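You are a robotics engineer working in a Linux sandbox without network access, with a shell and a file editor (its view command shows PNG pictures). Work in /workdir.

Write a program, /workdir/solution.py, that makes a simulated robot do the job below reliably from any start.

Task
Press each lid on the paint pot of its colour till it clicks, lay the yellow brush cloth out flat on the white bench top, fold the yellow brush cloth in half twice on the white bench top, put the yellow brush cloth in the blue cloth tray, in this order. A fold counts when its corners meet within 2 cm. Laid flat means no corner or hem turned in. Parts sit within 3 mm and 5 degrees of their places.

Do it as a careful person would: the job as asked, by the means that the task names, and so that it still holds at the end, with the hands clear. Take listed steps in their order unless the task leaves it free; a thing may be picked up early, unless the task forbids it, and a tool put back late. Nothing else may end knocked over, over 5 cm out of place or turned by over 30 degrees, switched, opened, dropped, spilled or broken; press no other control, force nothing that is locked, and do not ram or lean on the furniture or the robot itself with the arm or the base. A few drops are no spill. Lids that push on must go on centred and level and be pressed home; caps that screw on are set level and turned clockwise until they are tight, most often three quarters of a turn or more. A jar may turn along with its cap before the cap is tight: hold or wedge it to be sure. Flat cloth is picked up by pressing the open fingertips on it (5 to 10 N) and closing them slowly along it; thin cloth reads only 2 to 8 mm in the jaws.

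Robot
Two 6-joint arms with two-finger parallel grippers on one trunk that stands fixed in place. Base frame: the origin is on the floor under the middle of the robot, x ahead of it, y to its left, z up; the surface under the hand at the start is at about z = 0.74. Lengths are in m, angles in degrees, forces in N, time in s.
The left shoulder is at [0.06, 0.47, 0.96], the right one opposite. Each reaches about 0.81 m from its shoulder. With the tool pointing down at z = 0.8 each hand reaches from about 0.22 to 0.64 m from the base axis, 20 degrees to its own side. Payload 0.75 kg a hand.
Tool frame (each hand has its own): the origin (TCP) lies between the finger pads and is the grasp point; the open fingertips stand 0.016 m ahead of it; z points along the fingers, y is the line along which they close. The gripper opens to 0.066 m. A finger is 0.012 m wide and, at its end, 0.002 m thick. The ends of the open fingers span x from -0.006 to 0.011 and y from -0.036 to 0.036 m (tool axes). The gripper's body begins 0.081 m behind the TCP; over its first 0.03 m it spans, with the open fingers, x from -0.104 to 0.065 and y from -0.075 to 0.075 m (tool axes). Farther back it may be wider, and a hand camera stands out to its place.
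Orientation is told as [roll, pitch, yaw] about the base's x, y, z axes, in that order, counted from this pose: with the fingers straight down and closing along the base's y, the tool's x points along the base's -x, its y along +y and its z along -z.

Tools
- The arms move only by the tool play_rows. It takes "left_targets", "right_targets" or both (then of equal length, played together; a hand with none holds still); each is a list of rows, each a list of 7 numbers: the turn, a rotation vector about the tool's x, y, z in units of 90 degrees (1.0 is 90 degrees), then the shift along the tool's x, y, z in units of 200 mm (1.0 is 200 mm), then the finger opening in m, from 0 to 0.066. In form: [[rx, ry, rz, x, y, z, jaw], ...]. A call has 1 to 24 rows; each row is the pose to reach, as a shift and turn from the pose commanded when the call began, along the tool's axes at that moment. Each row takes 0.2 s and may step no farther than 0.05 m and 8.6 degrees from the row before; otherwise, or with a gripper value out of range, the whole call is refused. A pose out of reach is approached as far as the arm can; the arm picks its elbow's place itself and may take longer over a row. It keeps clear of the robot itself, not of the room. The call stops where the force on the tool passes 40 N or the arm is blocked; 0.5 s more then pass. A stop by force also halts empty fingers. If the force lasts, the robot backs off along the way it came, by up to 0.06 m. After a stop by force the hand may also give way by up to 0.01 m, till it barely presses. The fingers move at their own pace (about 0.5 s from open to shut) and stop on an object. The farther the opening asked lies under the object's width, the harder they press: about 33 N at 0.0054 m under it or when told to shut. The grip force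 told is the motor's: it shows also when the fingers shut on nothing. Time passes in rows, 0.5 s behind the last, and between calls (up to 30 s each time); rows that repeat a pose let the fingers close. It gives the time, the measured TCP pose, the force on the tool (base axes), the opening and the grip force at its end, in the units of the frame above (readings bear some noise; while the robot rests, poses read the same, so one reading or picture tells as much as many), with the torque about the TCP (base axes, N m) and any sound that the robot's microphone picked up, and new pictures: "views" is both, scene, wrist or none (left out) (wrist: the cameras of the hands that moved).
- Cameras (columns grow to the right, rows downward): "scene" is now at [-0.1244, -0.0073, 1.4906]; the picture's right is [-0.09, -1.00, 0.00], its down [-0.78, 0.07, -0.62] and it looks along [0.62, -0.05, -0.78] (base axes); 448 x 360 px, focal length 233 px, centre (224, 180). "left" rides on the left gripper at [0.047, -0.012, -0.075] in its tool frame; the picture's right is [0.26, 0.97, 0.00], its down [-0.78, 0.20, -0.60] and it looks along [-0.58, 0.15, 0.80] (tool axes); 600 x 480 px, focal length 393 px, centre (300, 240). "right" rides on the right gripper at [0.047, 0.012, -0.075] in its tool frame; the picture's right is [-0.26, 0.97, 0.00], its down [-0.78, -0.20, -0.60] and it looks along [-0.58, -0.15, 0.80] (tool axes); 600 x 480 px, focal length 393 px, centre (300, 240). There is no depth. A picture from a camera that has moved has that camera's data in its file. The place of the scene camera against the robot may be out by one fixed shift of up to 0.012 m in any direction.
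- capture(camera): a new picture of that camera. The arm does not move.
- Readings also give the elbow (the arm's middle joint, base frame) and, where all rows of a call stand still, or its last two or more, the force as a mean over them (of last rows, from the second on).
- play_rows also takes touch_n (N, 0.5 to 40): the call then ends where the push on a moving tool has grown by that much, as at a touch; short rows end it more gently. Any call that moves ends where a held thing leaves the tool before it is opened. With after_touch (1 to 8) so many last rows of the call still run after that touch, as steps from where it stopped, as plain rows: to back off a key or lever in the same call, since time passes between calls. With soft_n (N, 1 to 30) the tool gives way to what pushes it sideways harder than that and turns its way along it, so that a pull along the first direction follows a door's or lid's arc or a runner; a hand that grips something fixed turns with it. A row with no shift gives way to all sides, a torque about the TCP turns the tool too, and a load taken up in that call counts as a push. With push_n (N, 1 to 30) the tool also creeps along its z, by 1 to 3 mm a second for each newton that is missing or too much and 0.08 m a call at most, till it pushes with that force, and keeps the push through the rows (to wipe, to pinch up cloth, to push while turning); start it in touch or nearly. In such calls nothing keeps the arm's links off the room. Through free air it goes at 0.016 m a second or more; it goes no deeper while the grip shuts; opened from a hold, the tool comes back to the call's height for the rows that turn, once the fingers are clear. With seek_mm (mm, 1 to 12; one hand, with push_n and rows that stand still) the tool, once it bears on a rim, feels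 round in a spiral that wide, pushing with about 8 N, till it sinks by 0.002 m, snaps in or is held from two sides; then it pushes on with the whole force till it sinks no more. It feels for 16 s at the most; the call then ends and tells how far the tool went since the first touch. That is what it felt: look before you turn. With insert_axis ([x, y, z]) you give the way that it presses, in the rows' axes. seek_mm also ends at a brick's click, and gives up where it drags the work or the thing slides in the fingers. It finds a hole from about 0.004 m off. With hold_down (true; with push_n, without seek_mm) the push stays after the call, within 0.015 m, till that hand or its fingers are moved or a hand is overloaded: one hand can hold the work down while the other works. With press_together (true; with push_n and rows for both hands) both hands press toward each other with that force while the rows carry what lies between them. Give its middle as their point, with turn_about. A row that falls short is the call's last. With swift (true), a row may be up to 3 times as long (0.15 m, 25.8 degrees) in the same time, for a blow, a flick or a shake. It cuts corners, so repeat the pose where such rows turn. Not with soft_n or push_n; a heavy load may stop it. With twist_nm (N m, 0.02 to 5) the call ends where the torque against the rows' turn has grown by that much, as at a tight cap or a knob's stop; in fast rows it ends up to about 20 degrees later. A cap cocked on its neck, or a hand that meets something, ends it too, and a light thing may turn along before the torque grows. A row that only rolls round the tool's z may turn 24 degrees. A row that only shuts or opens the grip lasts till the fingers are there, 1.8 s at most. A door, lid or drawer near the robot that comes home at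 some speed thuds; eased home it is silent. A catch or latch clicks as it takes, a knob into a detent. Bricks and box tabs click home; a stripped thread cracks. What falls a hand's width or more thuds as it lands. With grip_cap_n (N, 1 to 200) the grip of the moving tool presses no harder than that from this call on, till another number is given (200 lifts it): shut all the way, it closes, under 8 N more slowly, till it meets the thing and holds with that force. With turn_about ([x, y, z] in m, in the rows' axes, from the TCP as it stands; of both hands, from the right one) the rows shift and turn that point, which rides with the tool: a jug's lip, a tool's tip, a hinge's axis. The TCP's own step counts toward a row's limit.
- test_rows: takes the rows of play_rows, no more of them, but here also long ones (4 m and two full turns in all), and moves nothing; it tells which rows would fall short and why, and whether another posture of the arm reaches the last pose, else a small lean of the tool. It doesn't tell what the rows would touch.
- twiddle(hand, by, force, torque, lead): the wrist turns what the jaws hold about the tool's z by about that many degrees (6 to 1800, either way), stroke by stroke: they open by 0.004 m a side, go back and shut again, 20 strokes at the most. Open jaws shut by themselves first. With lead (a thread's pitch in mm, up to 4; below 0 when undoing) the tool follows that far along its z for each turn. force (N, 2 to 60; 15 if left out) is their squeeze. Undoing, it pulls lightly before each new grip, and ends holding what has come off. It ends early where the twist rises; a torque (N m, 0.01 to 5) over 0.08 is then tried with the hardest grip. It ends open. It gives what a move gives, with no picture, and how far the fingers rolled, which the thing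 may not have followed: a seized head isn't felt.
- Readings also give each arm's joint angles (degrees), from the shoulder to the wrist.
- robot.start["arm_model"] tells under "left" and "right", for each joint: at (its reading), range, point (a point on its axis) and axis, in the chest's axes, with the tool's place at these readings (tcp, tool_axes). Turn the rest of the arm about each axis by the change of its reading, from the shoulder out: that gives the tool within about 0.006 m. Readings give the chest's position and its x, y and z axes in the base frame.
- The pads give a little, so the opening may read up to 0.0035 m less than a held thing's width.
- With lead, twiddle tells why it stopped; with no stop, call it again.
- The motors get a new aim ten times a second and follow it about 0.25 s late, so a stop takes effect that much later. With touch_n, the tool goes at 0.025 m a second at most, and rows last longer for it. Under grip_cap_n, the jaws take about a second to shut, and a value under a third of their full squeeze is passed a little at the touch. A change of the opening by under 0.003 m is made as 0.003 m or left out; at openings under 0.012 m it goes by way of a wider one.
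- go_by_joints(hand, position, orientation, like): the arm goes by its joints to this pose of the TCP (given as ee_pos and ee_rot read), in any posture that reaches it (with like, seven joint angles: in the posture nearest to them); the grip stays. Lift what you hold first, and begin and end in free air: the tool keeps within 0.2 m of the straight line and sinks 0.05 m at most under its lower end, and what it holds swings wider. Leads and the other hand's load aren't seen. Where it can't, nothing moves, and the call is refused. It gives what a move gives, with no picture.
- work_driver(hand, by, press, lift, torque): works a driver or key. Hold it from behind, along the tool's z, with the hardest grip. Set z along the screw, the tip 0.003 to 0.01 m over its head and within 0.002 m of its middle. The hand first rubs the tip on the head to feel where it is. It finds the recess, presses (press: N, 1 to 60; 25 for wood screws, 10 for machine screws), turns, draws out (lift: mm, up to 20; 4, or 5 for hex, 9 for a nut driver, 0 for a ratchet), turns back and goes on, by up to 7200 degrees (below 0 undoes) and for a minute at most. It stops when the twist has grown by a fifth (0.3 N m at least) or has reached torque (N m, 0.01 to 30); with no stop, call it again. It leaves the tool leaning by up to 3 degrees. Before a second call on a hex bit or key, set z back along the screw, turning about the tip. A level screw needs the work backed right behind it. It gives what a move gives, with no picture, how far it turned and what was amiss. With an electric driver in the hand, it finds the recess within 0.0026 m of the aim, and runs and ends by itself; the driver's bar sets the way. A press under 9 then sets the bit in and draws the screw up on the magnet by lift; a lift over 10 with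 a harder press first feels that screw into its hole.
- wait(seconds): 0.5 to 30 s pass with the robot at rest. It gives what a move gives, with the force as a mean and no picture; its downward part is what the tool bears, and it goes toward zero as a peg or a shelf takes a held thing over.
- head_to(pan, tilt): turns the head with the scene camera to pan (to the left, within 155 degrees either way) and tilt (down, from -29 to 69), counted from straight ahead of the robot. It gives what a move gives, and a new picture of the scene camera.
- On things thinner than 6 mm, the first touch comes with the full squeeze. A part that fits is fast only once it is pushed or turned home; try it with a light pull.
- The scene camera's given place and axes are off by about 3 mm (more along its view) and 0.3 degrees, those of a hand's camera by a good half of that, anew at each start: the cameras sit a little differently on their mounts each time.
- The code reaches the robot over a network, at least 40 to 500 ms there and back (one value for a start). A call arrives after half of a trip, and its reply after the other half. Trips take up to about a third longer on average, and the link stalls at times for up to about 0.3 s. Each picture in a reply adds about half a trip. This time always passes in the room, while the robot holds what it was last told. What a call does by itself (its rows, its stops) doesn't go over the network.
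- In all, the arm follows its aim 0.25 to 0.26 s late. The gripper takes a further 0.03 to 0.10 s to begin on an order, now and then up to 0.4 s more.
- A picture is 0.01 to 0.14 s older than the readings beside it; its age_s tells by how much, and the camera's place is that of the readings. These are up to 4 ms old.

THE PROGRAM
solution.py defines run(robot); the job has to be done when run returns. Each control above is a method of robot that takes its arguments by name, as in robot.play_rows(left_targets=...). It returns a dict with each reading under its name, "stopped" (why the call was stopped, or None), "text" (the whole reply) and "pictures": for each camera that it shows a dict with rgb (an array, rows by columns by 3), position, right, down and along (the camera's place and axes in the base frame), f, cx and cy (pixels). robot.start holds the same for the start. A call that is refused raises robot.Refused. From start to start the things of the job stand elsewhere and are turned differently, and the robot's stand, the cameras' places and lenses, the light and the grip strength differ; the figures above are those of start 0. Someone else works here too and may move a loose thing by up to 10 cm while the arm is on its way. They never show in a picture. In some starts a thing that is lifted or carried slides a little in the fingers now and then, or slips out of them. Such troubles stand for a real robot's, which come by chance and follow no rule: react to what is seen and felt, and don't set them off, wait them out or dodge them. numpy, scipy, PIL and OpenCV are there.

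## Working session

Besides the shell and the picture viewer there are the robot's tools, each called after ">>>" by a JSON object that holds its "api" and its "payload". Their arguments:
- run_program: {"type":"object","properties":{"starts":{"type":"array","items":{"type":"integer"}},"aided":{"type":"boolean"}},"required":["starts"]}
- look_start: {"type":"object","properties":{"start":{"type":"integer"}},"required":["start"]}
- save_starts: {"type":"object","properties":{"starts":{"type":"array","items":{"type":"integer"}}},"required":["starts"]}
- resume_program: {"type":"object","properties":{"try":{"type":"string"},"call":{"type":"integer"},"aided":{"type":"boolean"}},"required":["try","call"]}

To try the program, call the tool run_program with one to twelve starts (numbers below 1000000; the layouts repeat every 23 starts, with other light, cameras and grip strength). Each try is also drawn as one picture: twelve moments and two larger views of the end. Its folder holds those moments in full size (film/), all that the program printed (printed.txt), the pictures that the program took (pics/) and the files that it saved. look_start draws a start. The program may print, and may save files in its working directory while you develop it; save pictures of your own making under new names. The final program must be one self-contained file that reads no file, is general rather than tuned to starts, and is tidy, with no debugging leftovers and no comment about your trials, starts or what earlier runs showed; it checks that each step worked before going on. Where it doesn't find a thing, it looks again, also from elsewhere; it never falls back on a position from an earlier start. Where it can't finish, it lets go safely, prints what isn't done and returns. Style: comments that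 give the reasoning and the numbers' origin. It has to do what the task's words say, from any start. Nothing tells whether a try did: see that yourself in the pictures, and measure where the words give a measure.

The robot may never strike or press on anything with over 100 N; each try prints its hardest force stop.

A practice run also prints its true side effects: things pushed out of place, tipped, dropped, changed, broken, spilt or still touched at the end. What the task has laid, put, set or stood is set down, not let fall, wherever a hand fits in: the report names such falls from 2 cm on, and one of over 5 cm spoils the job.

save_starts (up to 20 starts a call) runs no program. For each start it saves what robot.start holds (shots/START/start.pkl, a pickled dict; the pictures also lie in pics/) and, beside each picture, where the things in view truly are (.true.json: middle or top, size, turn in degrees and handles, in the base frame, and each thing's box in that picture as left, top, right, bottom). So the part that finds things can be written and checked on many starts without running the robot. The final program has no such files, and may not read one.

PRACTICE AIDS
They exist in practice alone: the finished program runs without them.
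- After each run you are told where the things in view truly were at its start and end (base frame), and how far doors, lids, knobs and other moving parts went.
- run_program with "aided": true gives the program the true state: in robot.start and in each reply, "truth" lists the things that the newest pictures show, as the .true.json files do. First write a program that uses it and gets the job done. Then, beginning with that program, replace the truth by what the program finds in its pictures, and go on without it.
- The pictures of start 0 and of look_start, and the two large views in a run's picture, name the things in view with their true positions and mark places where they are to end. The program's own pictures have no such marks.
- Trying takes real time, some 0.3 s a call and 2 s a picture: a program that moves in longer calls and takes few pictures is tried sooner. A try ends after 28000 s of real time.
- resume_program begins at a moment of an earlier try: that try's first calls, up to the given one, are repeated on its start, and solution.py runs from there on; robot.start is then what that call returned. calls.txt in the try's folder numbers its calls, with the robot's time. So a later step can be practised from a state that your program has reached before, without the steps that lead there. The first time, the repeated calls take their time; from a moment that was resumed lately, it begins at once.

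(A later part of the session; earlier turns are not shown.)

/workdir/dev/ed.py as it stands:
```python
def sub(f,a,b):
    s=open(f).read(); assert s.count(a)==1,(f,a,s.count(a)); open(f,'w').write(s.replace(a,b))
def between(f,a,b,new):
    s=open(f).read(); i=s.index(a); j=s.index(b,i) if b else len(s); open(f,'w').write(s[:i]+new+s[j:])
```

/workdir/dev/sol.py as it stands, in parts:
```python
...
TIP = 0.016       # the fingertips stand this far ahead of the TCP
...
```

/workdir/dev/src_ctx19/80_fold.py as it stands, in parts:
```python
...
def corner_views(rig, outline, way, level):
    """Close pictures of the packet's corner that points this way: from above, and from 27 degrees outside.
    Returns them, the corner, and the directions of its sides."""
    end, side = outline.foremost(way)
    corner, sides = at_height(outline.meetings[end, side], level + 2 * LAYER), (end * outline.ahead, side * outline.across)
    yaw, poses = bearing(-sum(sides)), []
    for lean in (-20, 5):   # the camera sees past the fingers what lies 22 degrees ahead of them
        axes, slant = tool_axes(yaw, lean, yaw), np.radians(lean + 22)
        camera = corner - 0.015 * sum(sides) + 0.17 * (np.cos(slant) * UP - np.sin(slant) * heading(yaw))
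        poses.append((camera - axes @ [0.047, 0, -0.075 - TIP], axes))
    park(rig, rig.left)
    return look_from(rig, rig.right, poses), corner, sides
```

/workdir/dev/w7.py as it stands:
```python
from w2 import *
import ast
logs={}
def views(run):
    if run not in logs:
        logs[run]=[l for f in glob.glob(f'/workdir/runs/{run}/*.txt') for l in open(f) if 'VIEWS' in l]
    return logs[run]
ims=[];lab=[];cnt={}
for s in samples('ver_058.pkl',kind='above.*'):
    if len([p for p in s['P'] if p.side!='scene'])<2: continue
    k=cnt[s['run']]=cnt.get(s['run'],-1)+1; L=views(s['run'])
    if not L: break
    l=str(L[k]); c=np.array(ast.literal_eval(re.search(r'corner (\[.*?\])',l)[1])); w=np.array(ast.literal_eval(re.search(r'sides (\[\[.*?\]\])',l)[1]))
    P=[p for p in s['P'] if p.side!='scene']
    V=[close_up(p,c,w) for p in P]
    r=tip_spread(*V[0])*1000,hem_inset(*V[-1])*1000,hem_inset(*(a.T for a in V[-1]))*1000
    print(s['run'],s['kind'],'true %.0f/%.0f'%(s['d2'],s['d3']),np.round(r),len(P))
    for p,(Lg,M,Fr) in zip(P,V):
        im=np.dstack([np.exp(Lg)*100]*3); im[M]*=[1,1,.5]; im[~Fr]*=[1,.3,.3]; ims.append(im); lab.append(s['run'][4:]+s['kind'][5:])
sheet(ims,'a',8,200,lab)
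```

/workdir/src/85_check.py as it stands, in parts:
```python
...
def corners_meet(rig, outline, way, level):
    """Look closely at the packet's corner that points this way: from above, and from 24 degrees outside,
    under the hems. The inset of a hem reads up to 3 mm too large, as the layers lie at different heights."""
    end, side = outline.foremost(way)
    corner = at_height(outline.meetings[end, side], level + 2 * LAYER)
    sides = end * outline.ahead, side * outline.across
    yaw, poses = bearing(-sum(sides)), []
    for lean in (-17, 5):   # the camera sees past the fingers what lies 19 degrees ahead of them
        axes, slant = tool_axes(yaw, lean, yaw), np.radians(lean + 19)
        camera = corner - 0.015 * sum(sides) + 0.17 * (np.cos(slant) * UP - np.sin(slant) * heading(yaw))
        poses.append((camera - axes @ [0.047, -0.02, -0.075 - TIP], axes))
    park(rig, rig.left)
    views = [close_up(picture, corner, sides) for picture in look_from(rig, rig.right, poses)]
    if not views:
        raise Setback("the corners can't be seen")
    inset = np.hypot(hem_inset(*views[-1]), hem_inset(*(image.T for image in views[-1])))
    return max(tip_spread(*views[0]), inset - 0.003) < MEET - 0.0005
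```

View /workdir/dev/a.png

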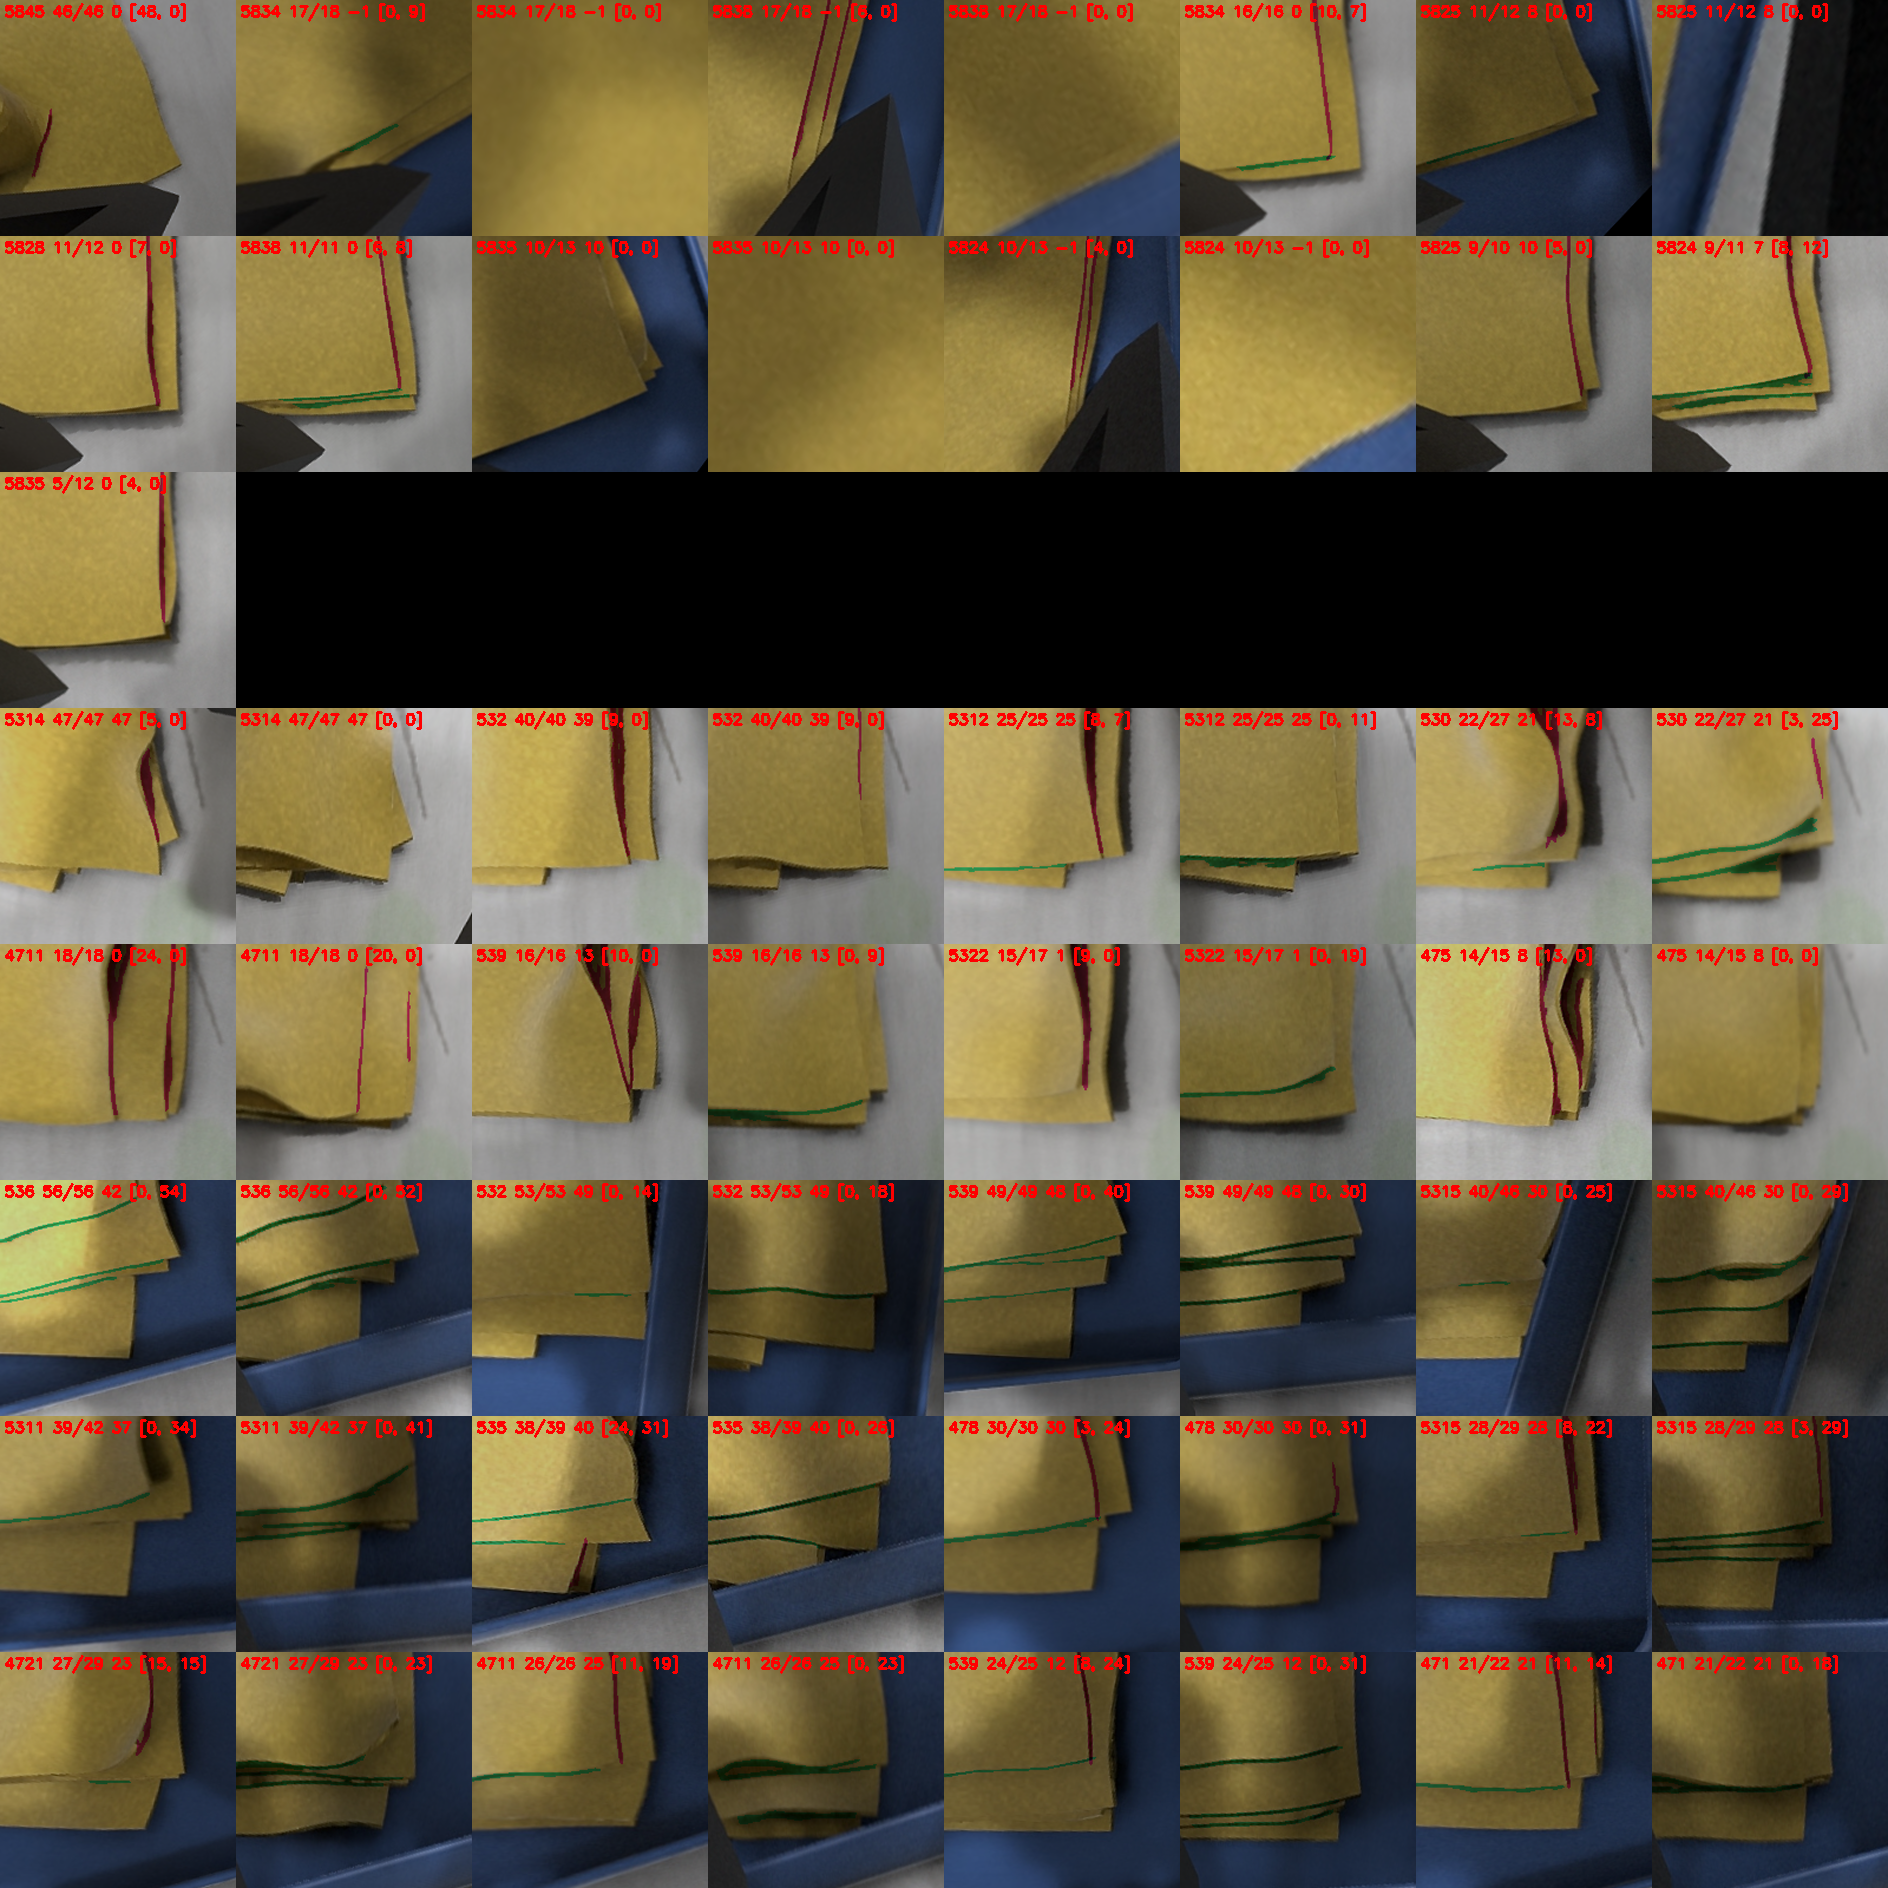

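```bash
cd /workdir/dev && python3 - <<'E'
import sys; sys.path.insert(0,'.')
from ed import *
sub('w7.py',"    if len([p for p in s['P'] if p.side!='scene'])<2: continue\n","    s['P']=[p for p in s['P'] if p.tag.startswith('above')]\n    if len(s['P'])<2: continue\n")
E
python3 w7.py
```

```text
058_start24 abovebench true 9/11 [ 8. 12.  8.] 2
058_start24 abovetray true 10/13 [ 6.  0. 10.] 2
058_start25 abovebench true 9/10 [9. 0. 6.] 2
058_start25 abovetray true 11/12 [8. 2. 8.] 2
058_start28 abovebench true 11/12 [0. 0. 7.] 2
058_start34 abovebench true 16/16 [ 0.  7. 11.] 2
058_start34 abovetray true 17/18 [ 1. 11.  8.] 2
058_start35 abovebench true 5/12 [0. 0. 4.] 2
058_start35 abovetray true 10/13 [10.  7.  0.] 2
058_start38 abovebench true 11/11 [0. 7. 6.] 2
058_start38 abovetray true 17/18 [ 9. 13. 15.] 2
058_start45 abovebench true 46/46 [1. 0. 0.] 2
```

View /workdir/dev/a.png

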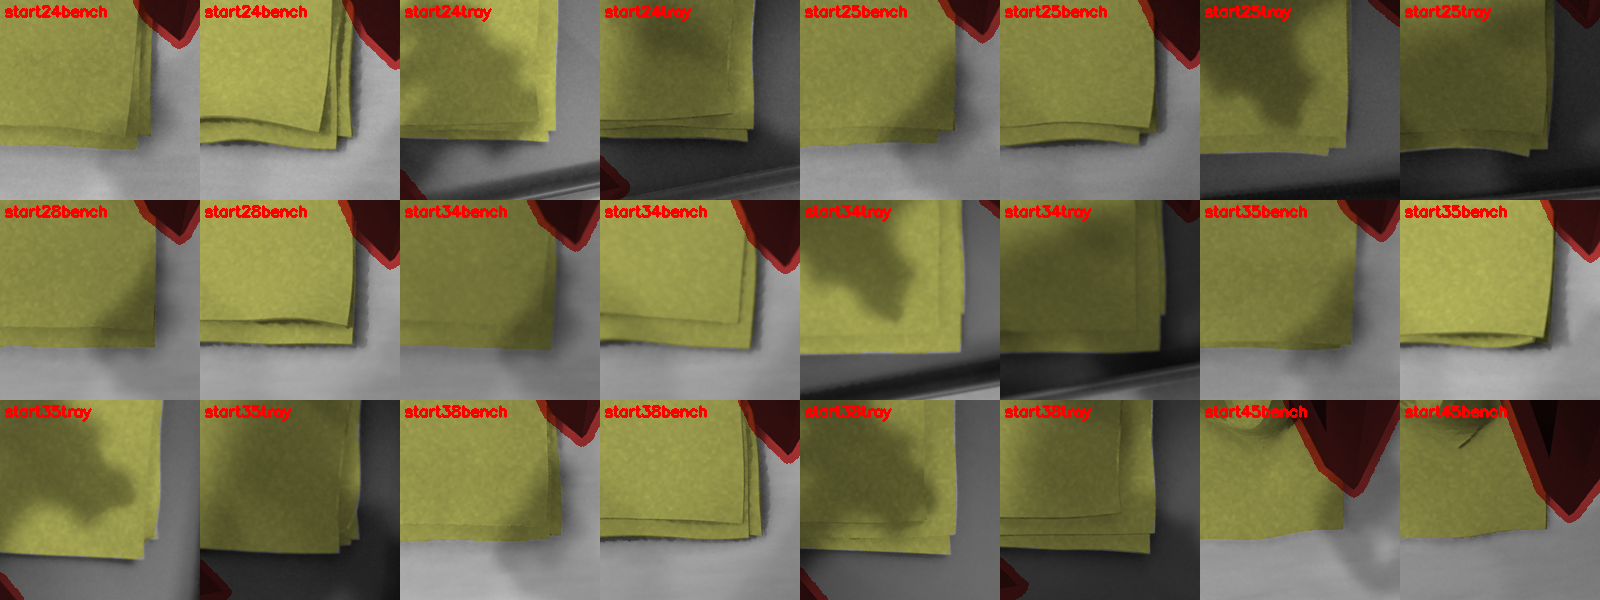

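```bash
cd /workdir && python3 - <<'E'
import sys; sys.path.insert(0,'dev')
from ed import *
f='src/85_check.py'
sub(f,"for lean in (-17, 5):   # the camera sees past the fingers what lies 19 degrees ahead of them","for lean in (-20, 5):   # the camera sees past the fingers what lies 22 degrees ahead of them")
sub(f,"np.radians(lean + 19)","np.radians(lean + 22)")
sub(f,"[0.047, -0.02, -0.075 - TIP]","[0.047, -0.008, -0.075 - TIP]")
sub(f,"from 24 degrees outside","from 27 degrees outside")
E
cat src/20_calib.py src/40_lids.py; grep -h INTRAY runs/058*/log.txt
```

```text
# ---------------------------------------------------------------- self-calibration
# The readings are some degrees off, too much for a lid or a level pinch. But the errors
# are fixed during a start, and the bench's grain and paint marks show well. So each hand
# looks at the bench from several poses, and the errors are those that make all the
# pictures agree on where each patch of it lies.

GRAIN_GRID = Grid(0.25, 0.98, -0.75, 0.6, 0.0015)
PATCH = 16   # half width of a matched patch, in cells
# For the left hand, mirrored for the right: fingertips, the way the camera looks, outward lean.
# They spread every joint's angle and stay 6 cm above all that lies on the bench.
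CALIBRATION_POSES = [((0.38, 0.22, 1.00), -10, 0), ((0.54, 0.34, 0.94), -75, 0), ((0.58, 0.17, 0.96), -125, 25),
                     ((0.50, 0.10, 0.91), -15, 25), ((0.36, 0.06, 1.02), 15, 5), ((0.48, 0.00, 0.95), 60, 20),
                     ((0.56, 0.12, 0.93), 85, 25), ((0.46, 0.16, 0.90), 10, 0)]


def grain(picture):
    """The bench's fine texture seen from above, and where it can be trusted."""
    colours = blur(picture.balanced(), 1.5)
    plain = (colours.min(2) > 0.4) & (colours.min(2) > 0.8 * colours.max(2))
    # Small coloured spots are paint marks and welcome; anything larger stands on the bench.
    plain = ~grow(shrink(~plain, 3), 10)
    seen = picture.from_above(plain, GRAIN_GRID) > 0.99
    height = picture.position[2] - BENCH_Z
    seen &= norm((GRAIN_GRID.everywhere() - picture.position)[..., :2]) < 2.2 * height
    weight = seen.astype(np.float32)
    light = picture.from_above(blur(np.log(picture.rgb.astype(np.float32) + 5).mean(2), 0.7), GRAIN_GRID) * weight
    fine, coarse = (blur(light, sigma) / blur(weight, sigma).clip(1e-3) for sigma in (0.7, 3))
    return np.tanh((fine - coarse) / 0.02) * weight, shrink(seen, PATCH)


def matching_patches(first, second, reach):
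    """Cells of patches in one grain plan and of the same patches in another."""
    (a, a_ok), (b, b_ok) = first, second
    edge = PATCH + reach
    rows, columns = np.nonzero((a_ok & b_ok)[edge:-edge:PATCH, edge:-edge:PATCH])
    found = []
    for v, u in zip(rows * PATCH + edge, columns * PATCH + edge):
        score = cv2.matchTemplate(b[v - edge:v + edge + 1, u - edge:u + edge + 1],
                                  a[v - PATCH:v + PATCH + 1, u - PATCH:u + PATCH + 1], cv2.TM_CCOEFF_NORMED)
        j, i = np.unravel_index(score.argmax(), score.shape)
        if score[j, i] > 0.45 and 0 < i < 2 * reach and 0 < j < 2 * reach:
            du, dv = (0.5 * (s[0] - s[2]) / min(s[0] - 2 * s[1] + s[2], -1e-6)
                      for s in (score[j, i - 1:i + 2], score[j - 1:j + 2, i]))
            found.append((u, v, u + i - reach + du, v + j - reach + dv))
    if len(found) < 8:
        return None
    found = np.array(found)
    # Two views of a plane differ by a homography; what doesn't follow it is a false match.
    agree = cv2.findHomography(found[:, :2], found[:, 2:], cv2.RANSAC, 1.5)[1]
    if agree is None or agree.sum() < 8:
        return None
    found = found[agree.ravel() > 0]
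    return found[::max(1, len(found) // 20)]


def fit_errors(arms, pictures):
    """Set the arms' errors from these pictures. Returns how far (m) the fingertips may
    still be off, judged by the fit's own covariance."""
    count = len(ERROR_SPREAD)

    def apply(scaled):
        for arm, values in zip(arms, scaled.reshape(-1, count)):
            arm.error = values * ERROR_SPREAD
        for picture in pictures:
            picture.correct(picture.arm.error)

    def misses(scaled):
        apply(scaled)
        gaps = [(a.on_level(in_a) - b.on_level(in_b))[:, :2].ravel() for a, b, in_a, in_b in matches]
        return np.concatenate(gaps + [[]]) / 0.001

    scaled = np.concatenate([arm.error / ERROR_SPREAD for arm in arms])
    information = np.eye(len(scaled))
    # Search 45 mm around at first (7 degrees at 0.35 m), less as the errors shrink.
    for reach in (30, 20, 10, 4):
        plans = [grain(picture) for picture in pictures]
        matches = []
        for (a, plan_a), (b, plan_b) in itertools.combinations(zip(pictures, plans), 2):
            found = matching_patches(plan_a, plan_b, reach)
            if found is not None:
                matches.append((a, b, a.pixels(GRAIN_GRID.points(found[:, :2])),
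                                b.pixels(GRAIN_GRID.points(found[:, 2:]))))
        for tolerance in (20, 10, 5, 2, 1, 1) if reach > 10 else (3, 1, 1):
            miss = misses(scaled)
            slopes = np.array([misses(scaled + 1e-3 * step) - miss for step in np.eye(len(scaled))]).T / 1e-3
            weight = 1 / (1 + (miss / tolerance) ** 2)
            information = slopes.T @ (slopes * weight[:, None]) + np.eye(len(scaled))
            scaled = scaled - np.linalg.solve(information, slopes.T @ (weight * miss) + scaled)
        apply(scaled)
    spread = np.sqrt(np.diag(np.linalg.inv(information))).reshape(-1, count) * ERROR_SPREAD
    return 0.2 * spread[:, 3:5].max()   # the wrist's two leaning joints, over the hand's 0.2 m


def learn_camera(arm, pictures):
    """The fingers are what stays dark in all pictures; white is the bench where it isn't burnt out."""
    arm.fingers = grow(np.percentile([picture.balanced().max(2) for picture in pictures], 75, axis=0) < 0.5, 5)
    pixels = np.concatenate([picture.rgb[::4, ::4].reshape(-1, 3) for picture in pictures]).astype(np.float32)
    pixels = pixels[(pixels.min(1) > 110) & (pixels.max(1) < 250)]
    arm.white = 255 * np.median(pixels / pixels.max(1, keepdims=True), axis=0)


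def park(rig, arm):
    """Take an empty hand up and back to its own side, out of the way of the other and of the cameras."""
    place = np.array([0.32, 0.42 * arm.sign, 1.02])
    if norm(arm.aimed[0] - place) > 0.001:
        with suppress(Setback):
            rig.rise(arm, 0.9)
        rig.swing(arm, place, tool_axes())
    if arm.jaw < OPEN:
        rig.open(arm)


def look_from(rig, arm, poses):
    """Pictures from those of the poses that the hand can get to."""
    pictures = []
    rig.rise(arm, 0.9)
    for pose in poses:
        try:
            rig.swing(arm, *pose)
        except Setback:
            continue
        rig.wait()
        pictures.append(rig.look(arm))
    return pictures


def calibrate(rig):
    pictures = []
    for arm in rig.arms:
        park(rig, arm)
    # If the bench shows too little (glare), look again from poses a little to the side.
    for aside in (0.0, 0.03, -0.03):
        for arm in rig.arms:
            for (x, y, z), yaw, tilt in CALIBRATION_POSES:
                position = np.array([x - abs(aside), arm.sign * (y + aside), z])
                axes = tool_axes(arm.sign * (yaw + 400 * aside), tilt, arm.outward(position))
                pictures += look_from(rig, arm, [(position, axes)])
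            park(rig, arm)
        if fit_errors(rig.arms, pictures) < 0.0015:
            for arm in rig.arms:
                learn_camera(arm, [picture for picture in pictures if picture.arm is arm])
            return
    raise Setback("the hand cameras don't show enough of the bench to tell where the hands are")


# ---------------------------------------------------------------- the lids

OVER_POTS = 0.825    # fingertips this high clear the pots and the crumpled cloth
GRIP_DEPTH = 0.0075  # the fingertips reach this far down a lid's 11 mm side


def upright_to(axis):
    """The shortest rotation that takes the vertical to `axis`."""
    across = np.cross(UP, axis)
    return turn(unit(across) * np.arcsin(min(norm(across), 1.0)))


def look_aslant(rig, arm, target, yaws, height=OVER_POTS):
    """A picture of `target` from 40 degrees off the vertical, where a lean shows well;
    looking along the first of `yaws` that the arm can."""
    for yaw in yaws:
        position, axes = target + 0.07 * UP - 0.09 * heading(yaw), tool_axes(yaw)
        if arm.can(position, axes):
            rig.travel(arm, position, axes, height, OPEN)
            return [rig.look(arm)]
    return []


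def measure_lid(rig, arm, colour, guess):
    """The lid near `guess`, from two sides; None if it isn't there."""
    out = arm.outward(guess.top)
    pictures = look_aslant(rig, arm, guess.top, out + np.array([10, 40, 70, 100]))
    pictures += look_aslant(rig, arm, guess.top, out - np.array([60, 40, 90, 20]))
    lid = find_round(guess, pictures) if pictures else guess
    return lid if pictures and lid.score > GOOD_FIT and lid.may_be(colour, pictures) else None


def placing_hold(arm, pot, others):
    """The yaw for setting a lid on this pot, with the fingers clear of its neighbours, and how
    the hand has to lean from the lid's axis (about the closing line) to reach that far."""
    out = arm.outward(pot.top)
    for lean in range(0, 41, 5):
        for yaw in sorted(out + np.arange(-100, 101, 10), key=lambda yaw: -finger_room(pot, yaw, others, 0.06)):
            hold = turn(np.radians(lean) * heading(-90))
            axes = upright_to(pot.axis) @ turn(np.radians(yaw) * UP) @ hold @ FINGERS_DOWN
            # The pot is looked at from 10 cm back, with the lid in hand.
            if all(arm.can(pot.top + up * UP - back * heading(yaw), axes) for back, up in ((-0.008, 0), (0.1, 0.04))):
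                return yaw, hold
    raise Setback("a pot is out of reach")


def finger_room(thing, yaw, others, enough):
    """How far the open fingers round `thing` stay from the middles of the others."""
    fingers = thing.top + np.outer([-0.045, -0.03, 0.03, 0.045], heading(yaw + 90))
    return min([enough] + [norm((fingers - other.top)[:, :2]).min() for other in others
                           if norm((other.top - thing.top)[:2]) > 0.02])


def grip_lid(rig, arm, lid, hold, near_yaw, others, lift):
    """Grip the lid, as square to its own axis as the arm can, and lift it by `lift`.
    Returns the lid's axis in the tool's axes, or None if it isn't held."""
    choices = sorted(near_yaw + np.arange(-90, 91, 10),
                     key=lambda yaw: abs(yaw - near_yaw) * 1e-5 - finger_room(lid, yaw, others, 0.04))
    for share, yaw in itertools.product((1, 0.5, 0), choices):
        axis = unit(UP + share * (lid.axis - UP))
        axes = upright_to(axis) @ turn(np.radians(yaw) * UP) @ hold @ FINGERS_DOWN
        if arm.can(lid.top - GRIP_DEPTH * axis, axes):
            break
    else:
        raise Setback("a lid is out of reach")
    rig.travel(arm, lid.top + 0.03 * axis, axes, OVER_POTS, OPEN)
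    # A last look from right above: it may have been moved meanwhile.
    picture = rig.look(arm)
    lid = fit_round(centre_round(lid, [picture], 0.004), [picture], [0.004, 0.004, 0.0005, 0.02, 0.02])
    if lid.score < GOOD_FIT:
        return None
    rig.go(arm, lid.top + 0.006 * axis, jaw=0.06, speed=0.08)
    rig.settle(arm)
    rig.go(arm, lid.top - GRIP_DEPTH * axis, speed=0.04)
    # Closing 10 mm under its width gives the full squeeze.
    rig.move({arm: [Way(jaw=0.048), Way(jaw=0.035)]}, speed=0.05)
    if holds_lid(arm):
        rig.shift(arm, lift * axis, speed=0.05)
    if not holds_lid(arm):
        return let_go(rig, arm)
    return unit(axes.T @ lid.axis * [1, 0, 1])   # the pads square it to the closing line


def holds_lid(arm):
    return arm.jaw < 0.04 and abs(arm.width - 2 * LID[0]) < 0.003


def let_go(rig, arm):
    rig.move({arm: [Way(jaw=0.05), Way(jaw=0.06), Way(arm.aimed[0] - 0.02 * arm.aimed[1][:, 2])]}, speed=0.05)


def lid_in_hand(picture, gripped):
    """The held lid's top and axis, in the tool's axes from the fingertips; None if it doesn't show."""
    axis = picture.tool @ gripped
    guess = Round(LID, picture.tip + GRIP_DEPTH * axis, axis)
    lid = fit_round(centre_round(guess, [picture], 0.005), [picture], [0.004, 0.004, 0.003, 0.1, 0.1])
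    if lid.score < GOOD_FIT + 0.05:
        lid = max(lid, find_round(guess, [picture]), key=lambda fit: fit.score)
    return (picture.tool.T @ (lid.top - picture.tip), picture.tool.T @ lid.axis) if lid.score > GOOD_FIT - 0.1 else None


def set_lid(rig, arm, colour, pot, yaw, hold, gripped):
    """Carry the held lid to its pot and leave it there. Returns the pot as measured, or None
    if the lid was lost or the pot wasn't where it had been."""
    axes = upright_to(pot.axis) @ turn(np.radians(yaw) * UP) @ hold @ FINGERS_DOWN
    pictures = []
    # From these places the camera sees the whole pot past the lid.
    for back, up in ((0.1, 0.04), (0.08, 0.022)):
        rig.travel(arm, pot.top + up * UP - back * heading(yaw), axes, pot.top[2] + 0.022, speed=0.1)
        if not holds_lid(arm):
            return None
        pictures.append(rig.look(arm))
    pot = find_round(pot, pictures)
    if pot.score < GOOD_FIT or not pot.may_be(colour, pictures):
        return None
    # Aim, then look at the lid again just over the rim: it may have slid in the fingers.
    for gap in (0.008, 0.002):
        held = lid_in_hand(pictures[-1], gripped)
        if held is None or not holds_lid(arm):
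            return None
        top, axis = held
        across = np.cross(axes @ axis, pot.axis)
        axes = turn(unit(across) * np.arcsin(norm(across))) @ axes
        seat = pot.top - axes @ top
        rig.go(arm, seat + (LID_HEIGHT + gap) * pot.axis, axes, speed=0.08)
        if gap > 0.005:
            pictures.append(rig.look(arm))
    rig.settle(arm, within=0.0005)
    # Stop 2 mm short of where it rests, so that it can't snap unheard between two calls.
    rig.go(arm, seat + (LID_SINK + 0.003) * pot.axis, speed=0.015)
    let_go(rig, arm)
    return pot


def press_lid(rig, arm, lid, yaw, force):
    """Press on the middle of the lid with the nearly shut fingertips, straight down, so that
    the strip doesn't slide. It is all one call, for only then is the snap reported."""
    rig.travel(arm, lid.top + 0.012 * UP, tool_axes(yaw), lid.top[2] + 0.02, 0.014, speed=0.1)
    rig.settle(arm)
    rig.go(arm, lid.top, speed=0.03)
    rig.move({arm: [Way(push=-force * UP), Way(), Way(), Way(push=-force / 2 * UP)]})
    rig.move({arm: [Way(push=0 * UP), Way(lid.top + 0.02 * UP)]}, speed=0.04)


def lid_on_pot(rig, arm, pot, yaw):
    """The lid that lies on this pot, or None."""
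    pictures = look_aslant(rig, arm, pot.top, yaw + np.array([0, 20, -20, 40, -40]))
    lid = find_round(Round(LID, pot.top + (LID_SINK + 0.003) * pot.axis, pot.axis), pictures, 0.008)
    return lid if lid.score > GOOD_FIT else None


def close_pot(rig, arm, colour, lid, pots, others):
    """One attempt; the pot's place is brought up to date. Returns whether the lid is home,
    and else the lid if it is known where it lies."""
    yaw, hold = placing_hold(arm, pots[colour], others)
    lid = measure_lid(rig, arm, colour, lid)
    gripped = lid and grip_lid(rig, arm, lid, hold, yaw, others, 0.015)
    if gripped is None:
        return False, None
    home = arm.aimed
    rig.heard = ""
    try:
        pot = set_lid(rig, arm, colour, pots[colour], yaw, hold, gripped)
    except Setback:
        pot = None
    if pot is None:
        if holds_lid(arm):   # put it back before looking round
            rig.travel(arm, *home, RIM_LEVEL + 0.022, speed=0.1)
            rig.shift(arm, 0.0145 * home[1][:, 2], speed=0.03)
        let_go(rig, arm)
        return False, None
    pots[colour] = pot
    # Such lids take about 15 N; the soft arm loses some 5 N as the lid sinks.
    for force in (28, 34, None):
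        if "snap" in rig.heard:
            return True, None
        lid = lid_on_pot(rig, arm, pot, yaw)
        if lid is None or norm(np.cross(lid.top - pot.top, pot.axis)) > 0.009:
            return False, lid
        if force:
            press_lid(rig, arm, lid, yaw, force)
    # No snap was heard. If it lies level and low after two such presses, it is home all the same.
    low = (lid.top - pot.top) @ pot.axis < LID_SINK + 0.0015
    return bool(low and lid.axis @ pot.axis > np.cos(np.radians(5))), lid


def close_pots(rig, lids, pots):
    arm = rig.left
    for colour in COLOURS:
        for attempt in range(6):
            if colour in lids and colour in pots:
                others = [*lids.values(), *pots.values()]
                try:
                    done, lid = close_pot(rig, arm, colour, lids.pop(colour), pots, others)
                except Setback:
                    done, lid = False, let_go(rig, arm)
                if done:
                    break
                if lid is not None:
                    lids[colour] = lid
                    continue
            lids, found = lids_and_pots(survey(rig, (0.0, -0.06, 0.04)[attempt % 3]))
            pots.update({name: pot for name, pot in found.items() if COLOURS.index(name) >= COLOURS.index(colour)})
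        else:
            raise Setback(f"the {colour} lid isn't on its pot")
    park(rig, arm)
[332 677/1383] INTRAY [209. 150.] yaw 28 inside 0.005 seams 2
[292 501/1129] INTRAY [150. 215.] yaw -45 inside 0.021 seams 19
[296 549/1225] INTRAY [157. 205.] yaw -41 inside 0.011 seams 0
[298 630/1290] INTRAY [203. 156.] yaw 44 inside 0.028 seams 160
[316 532/1214] INTRAY [207. 151.] yaw 36 inside 0.034 seams 62
```

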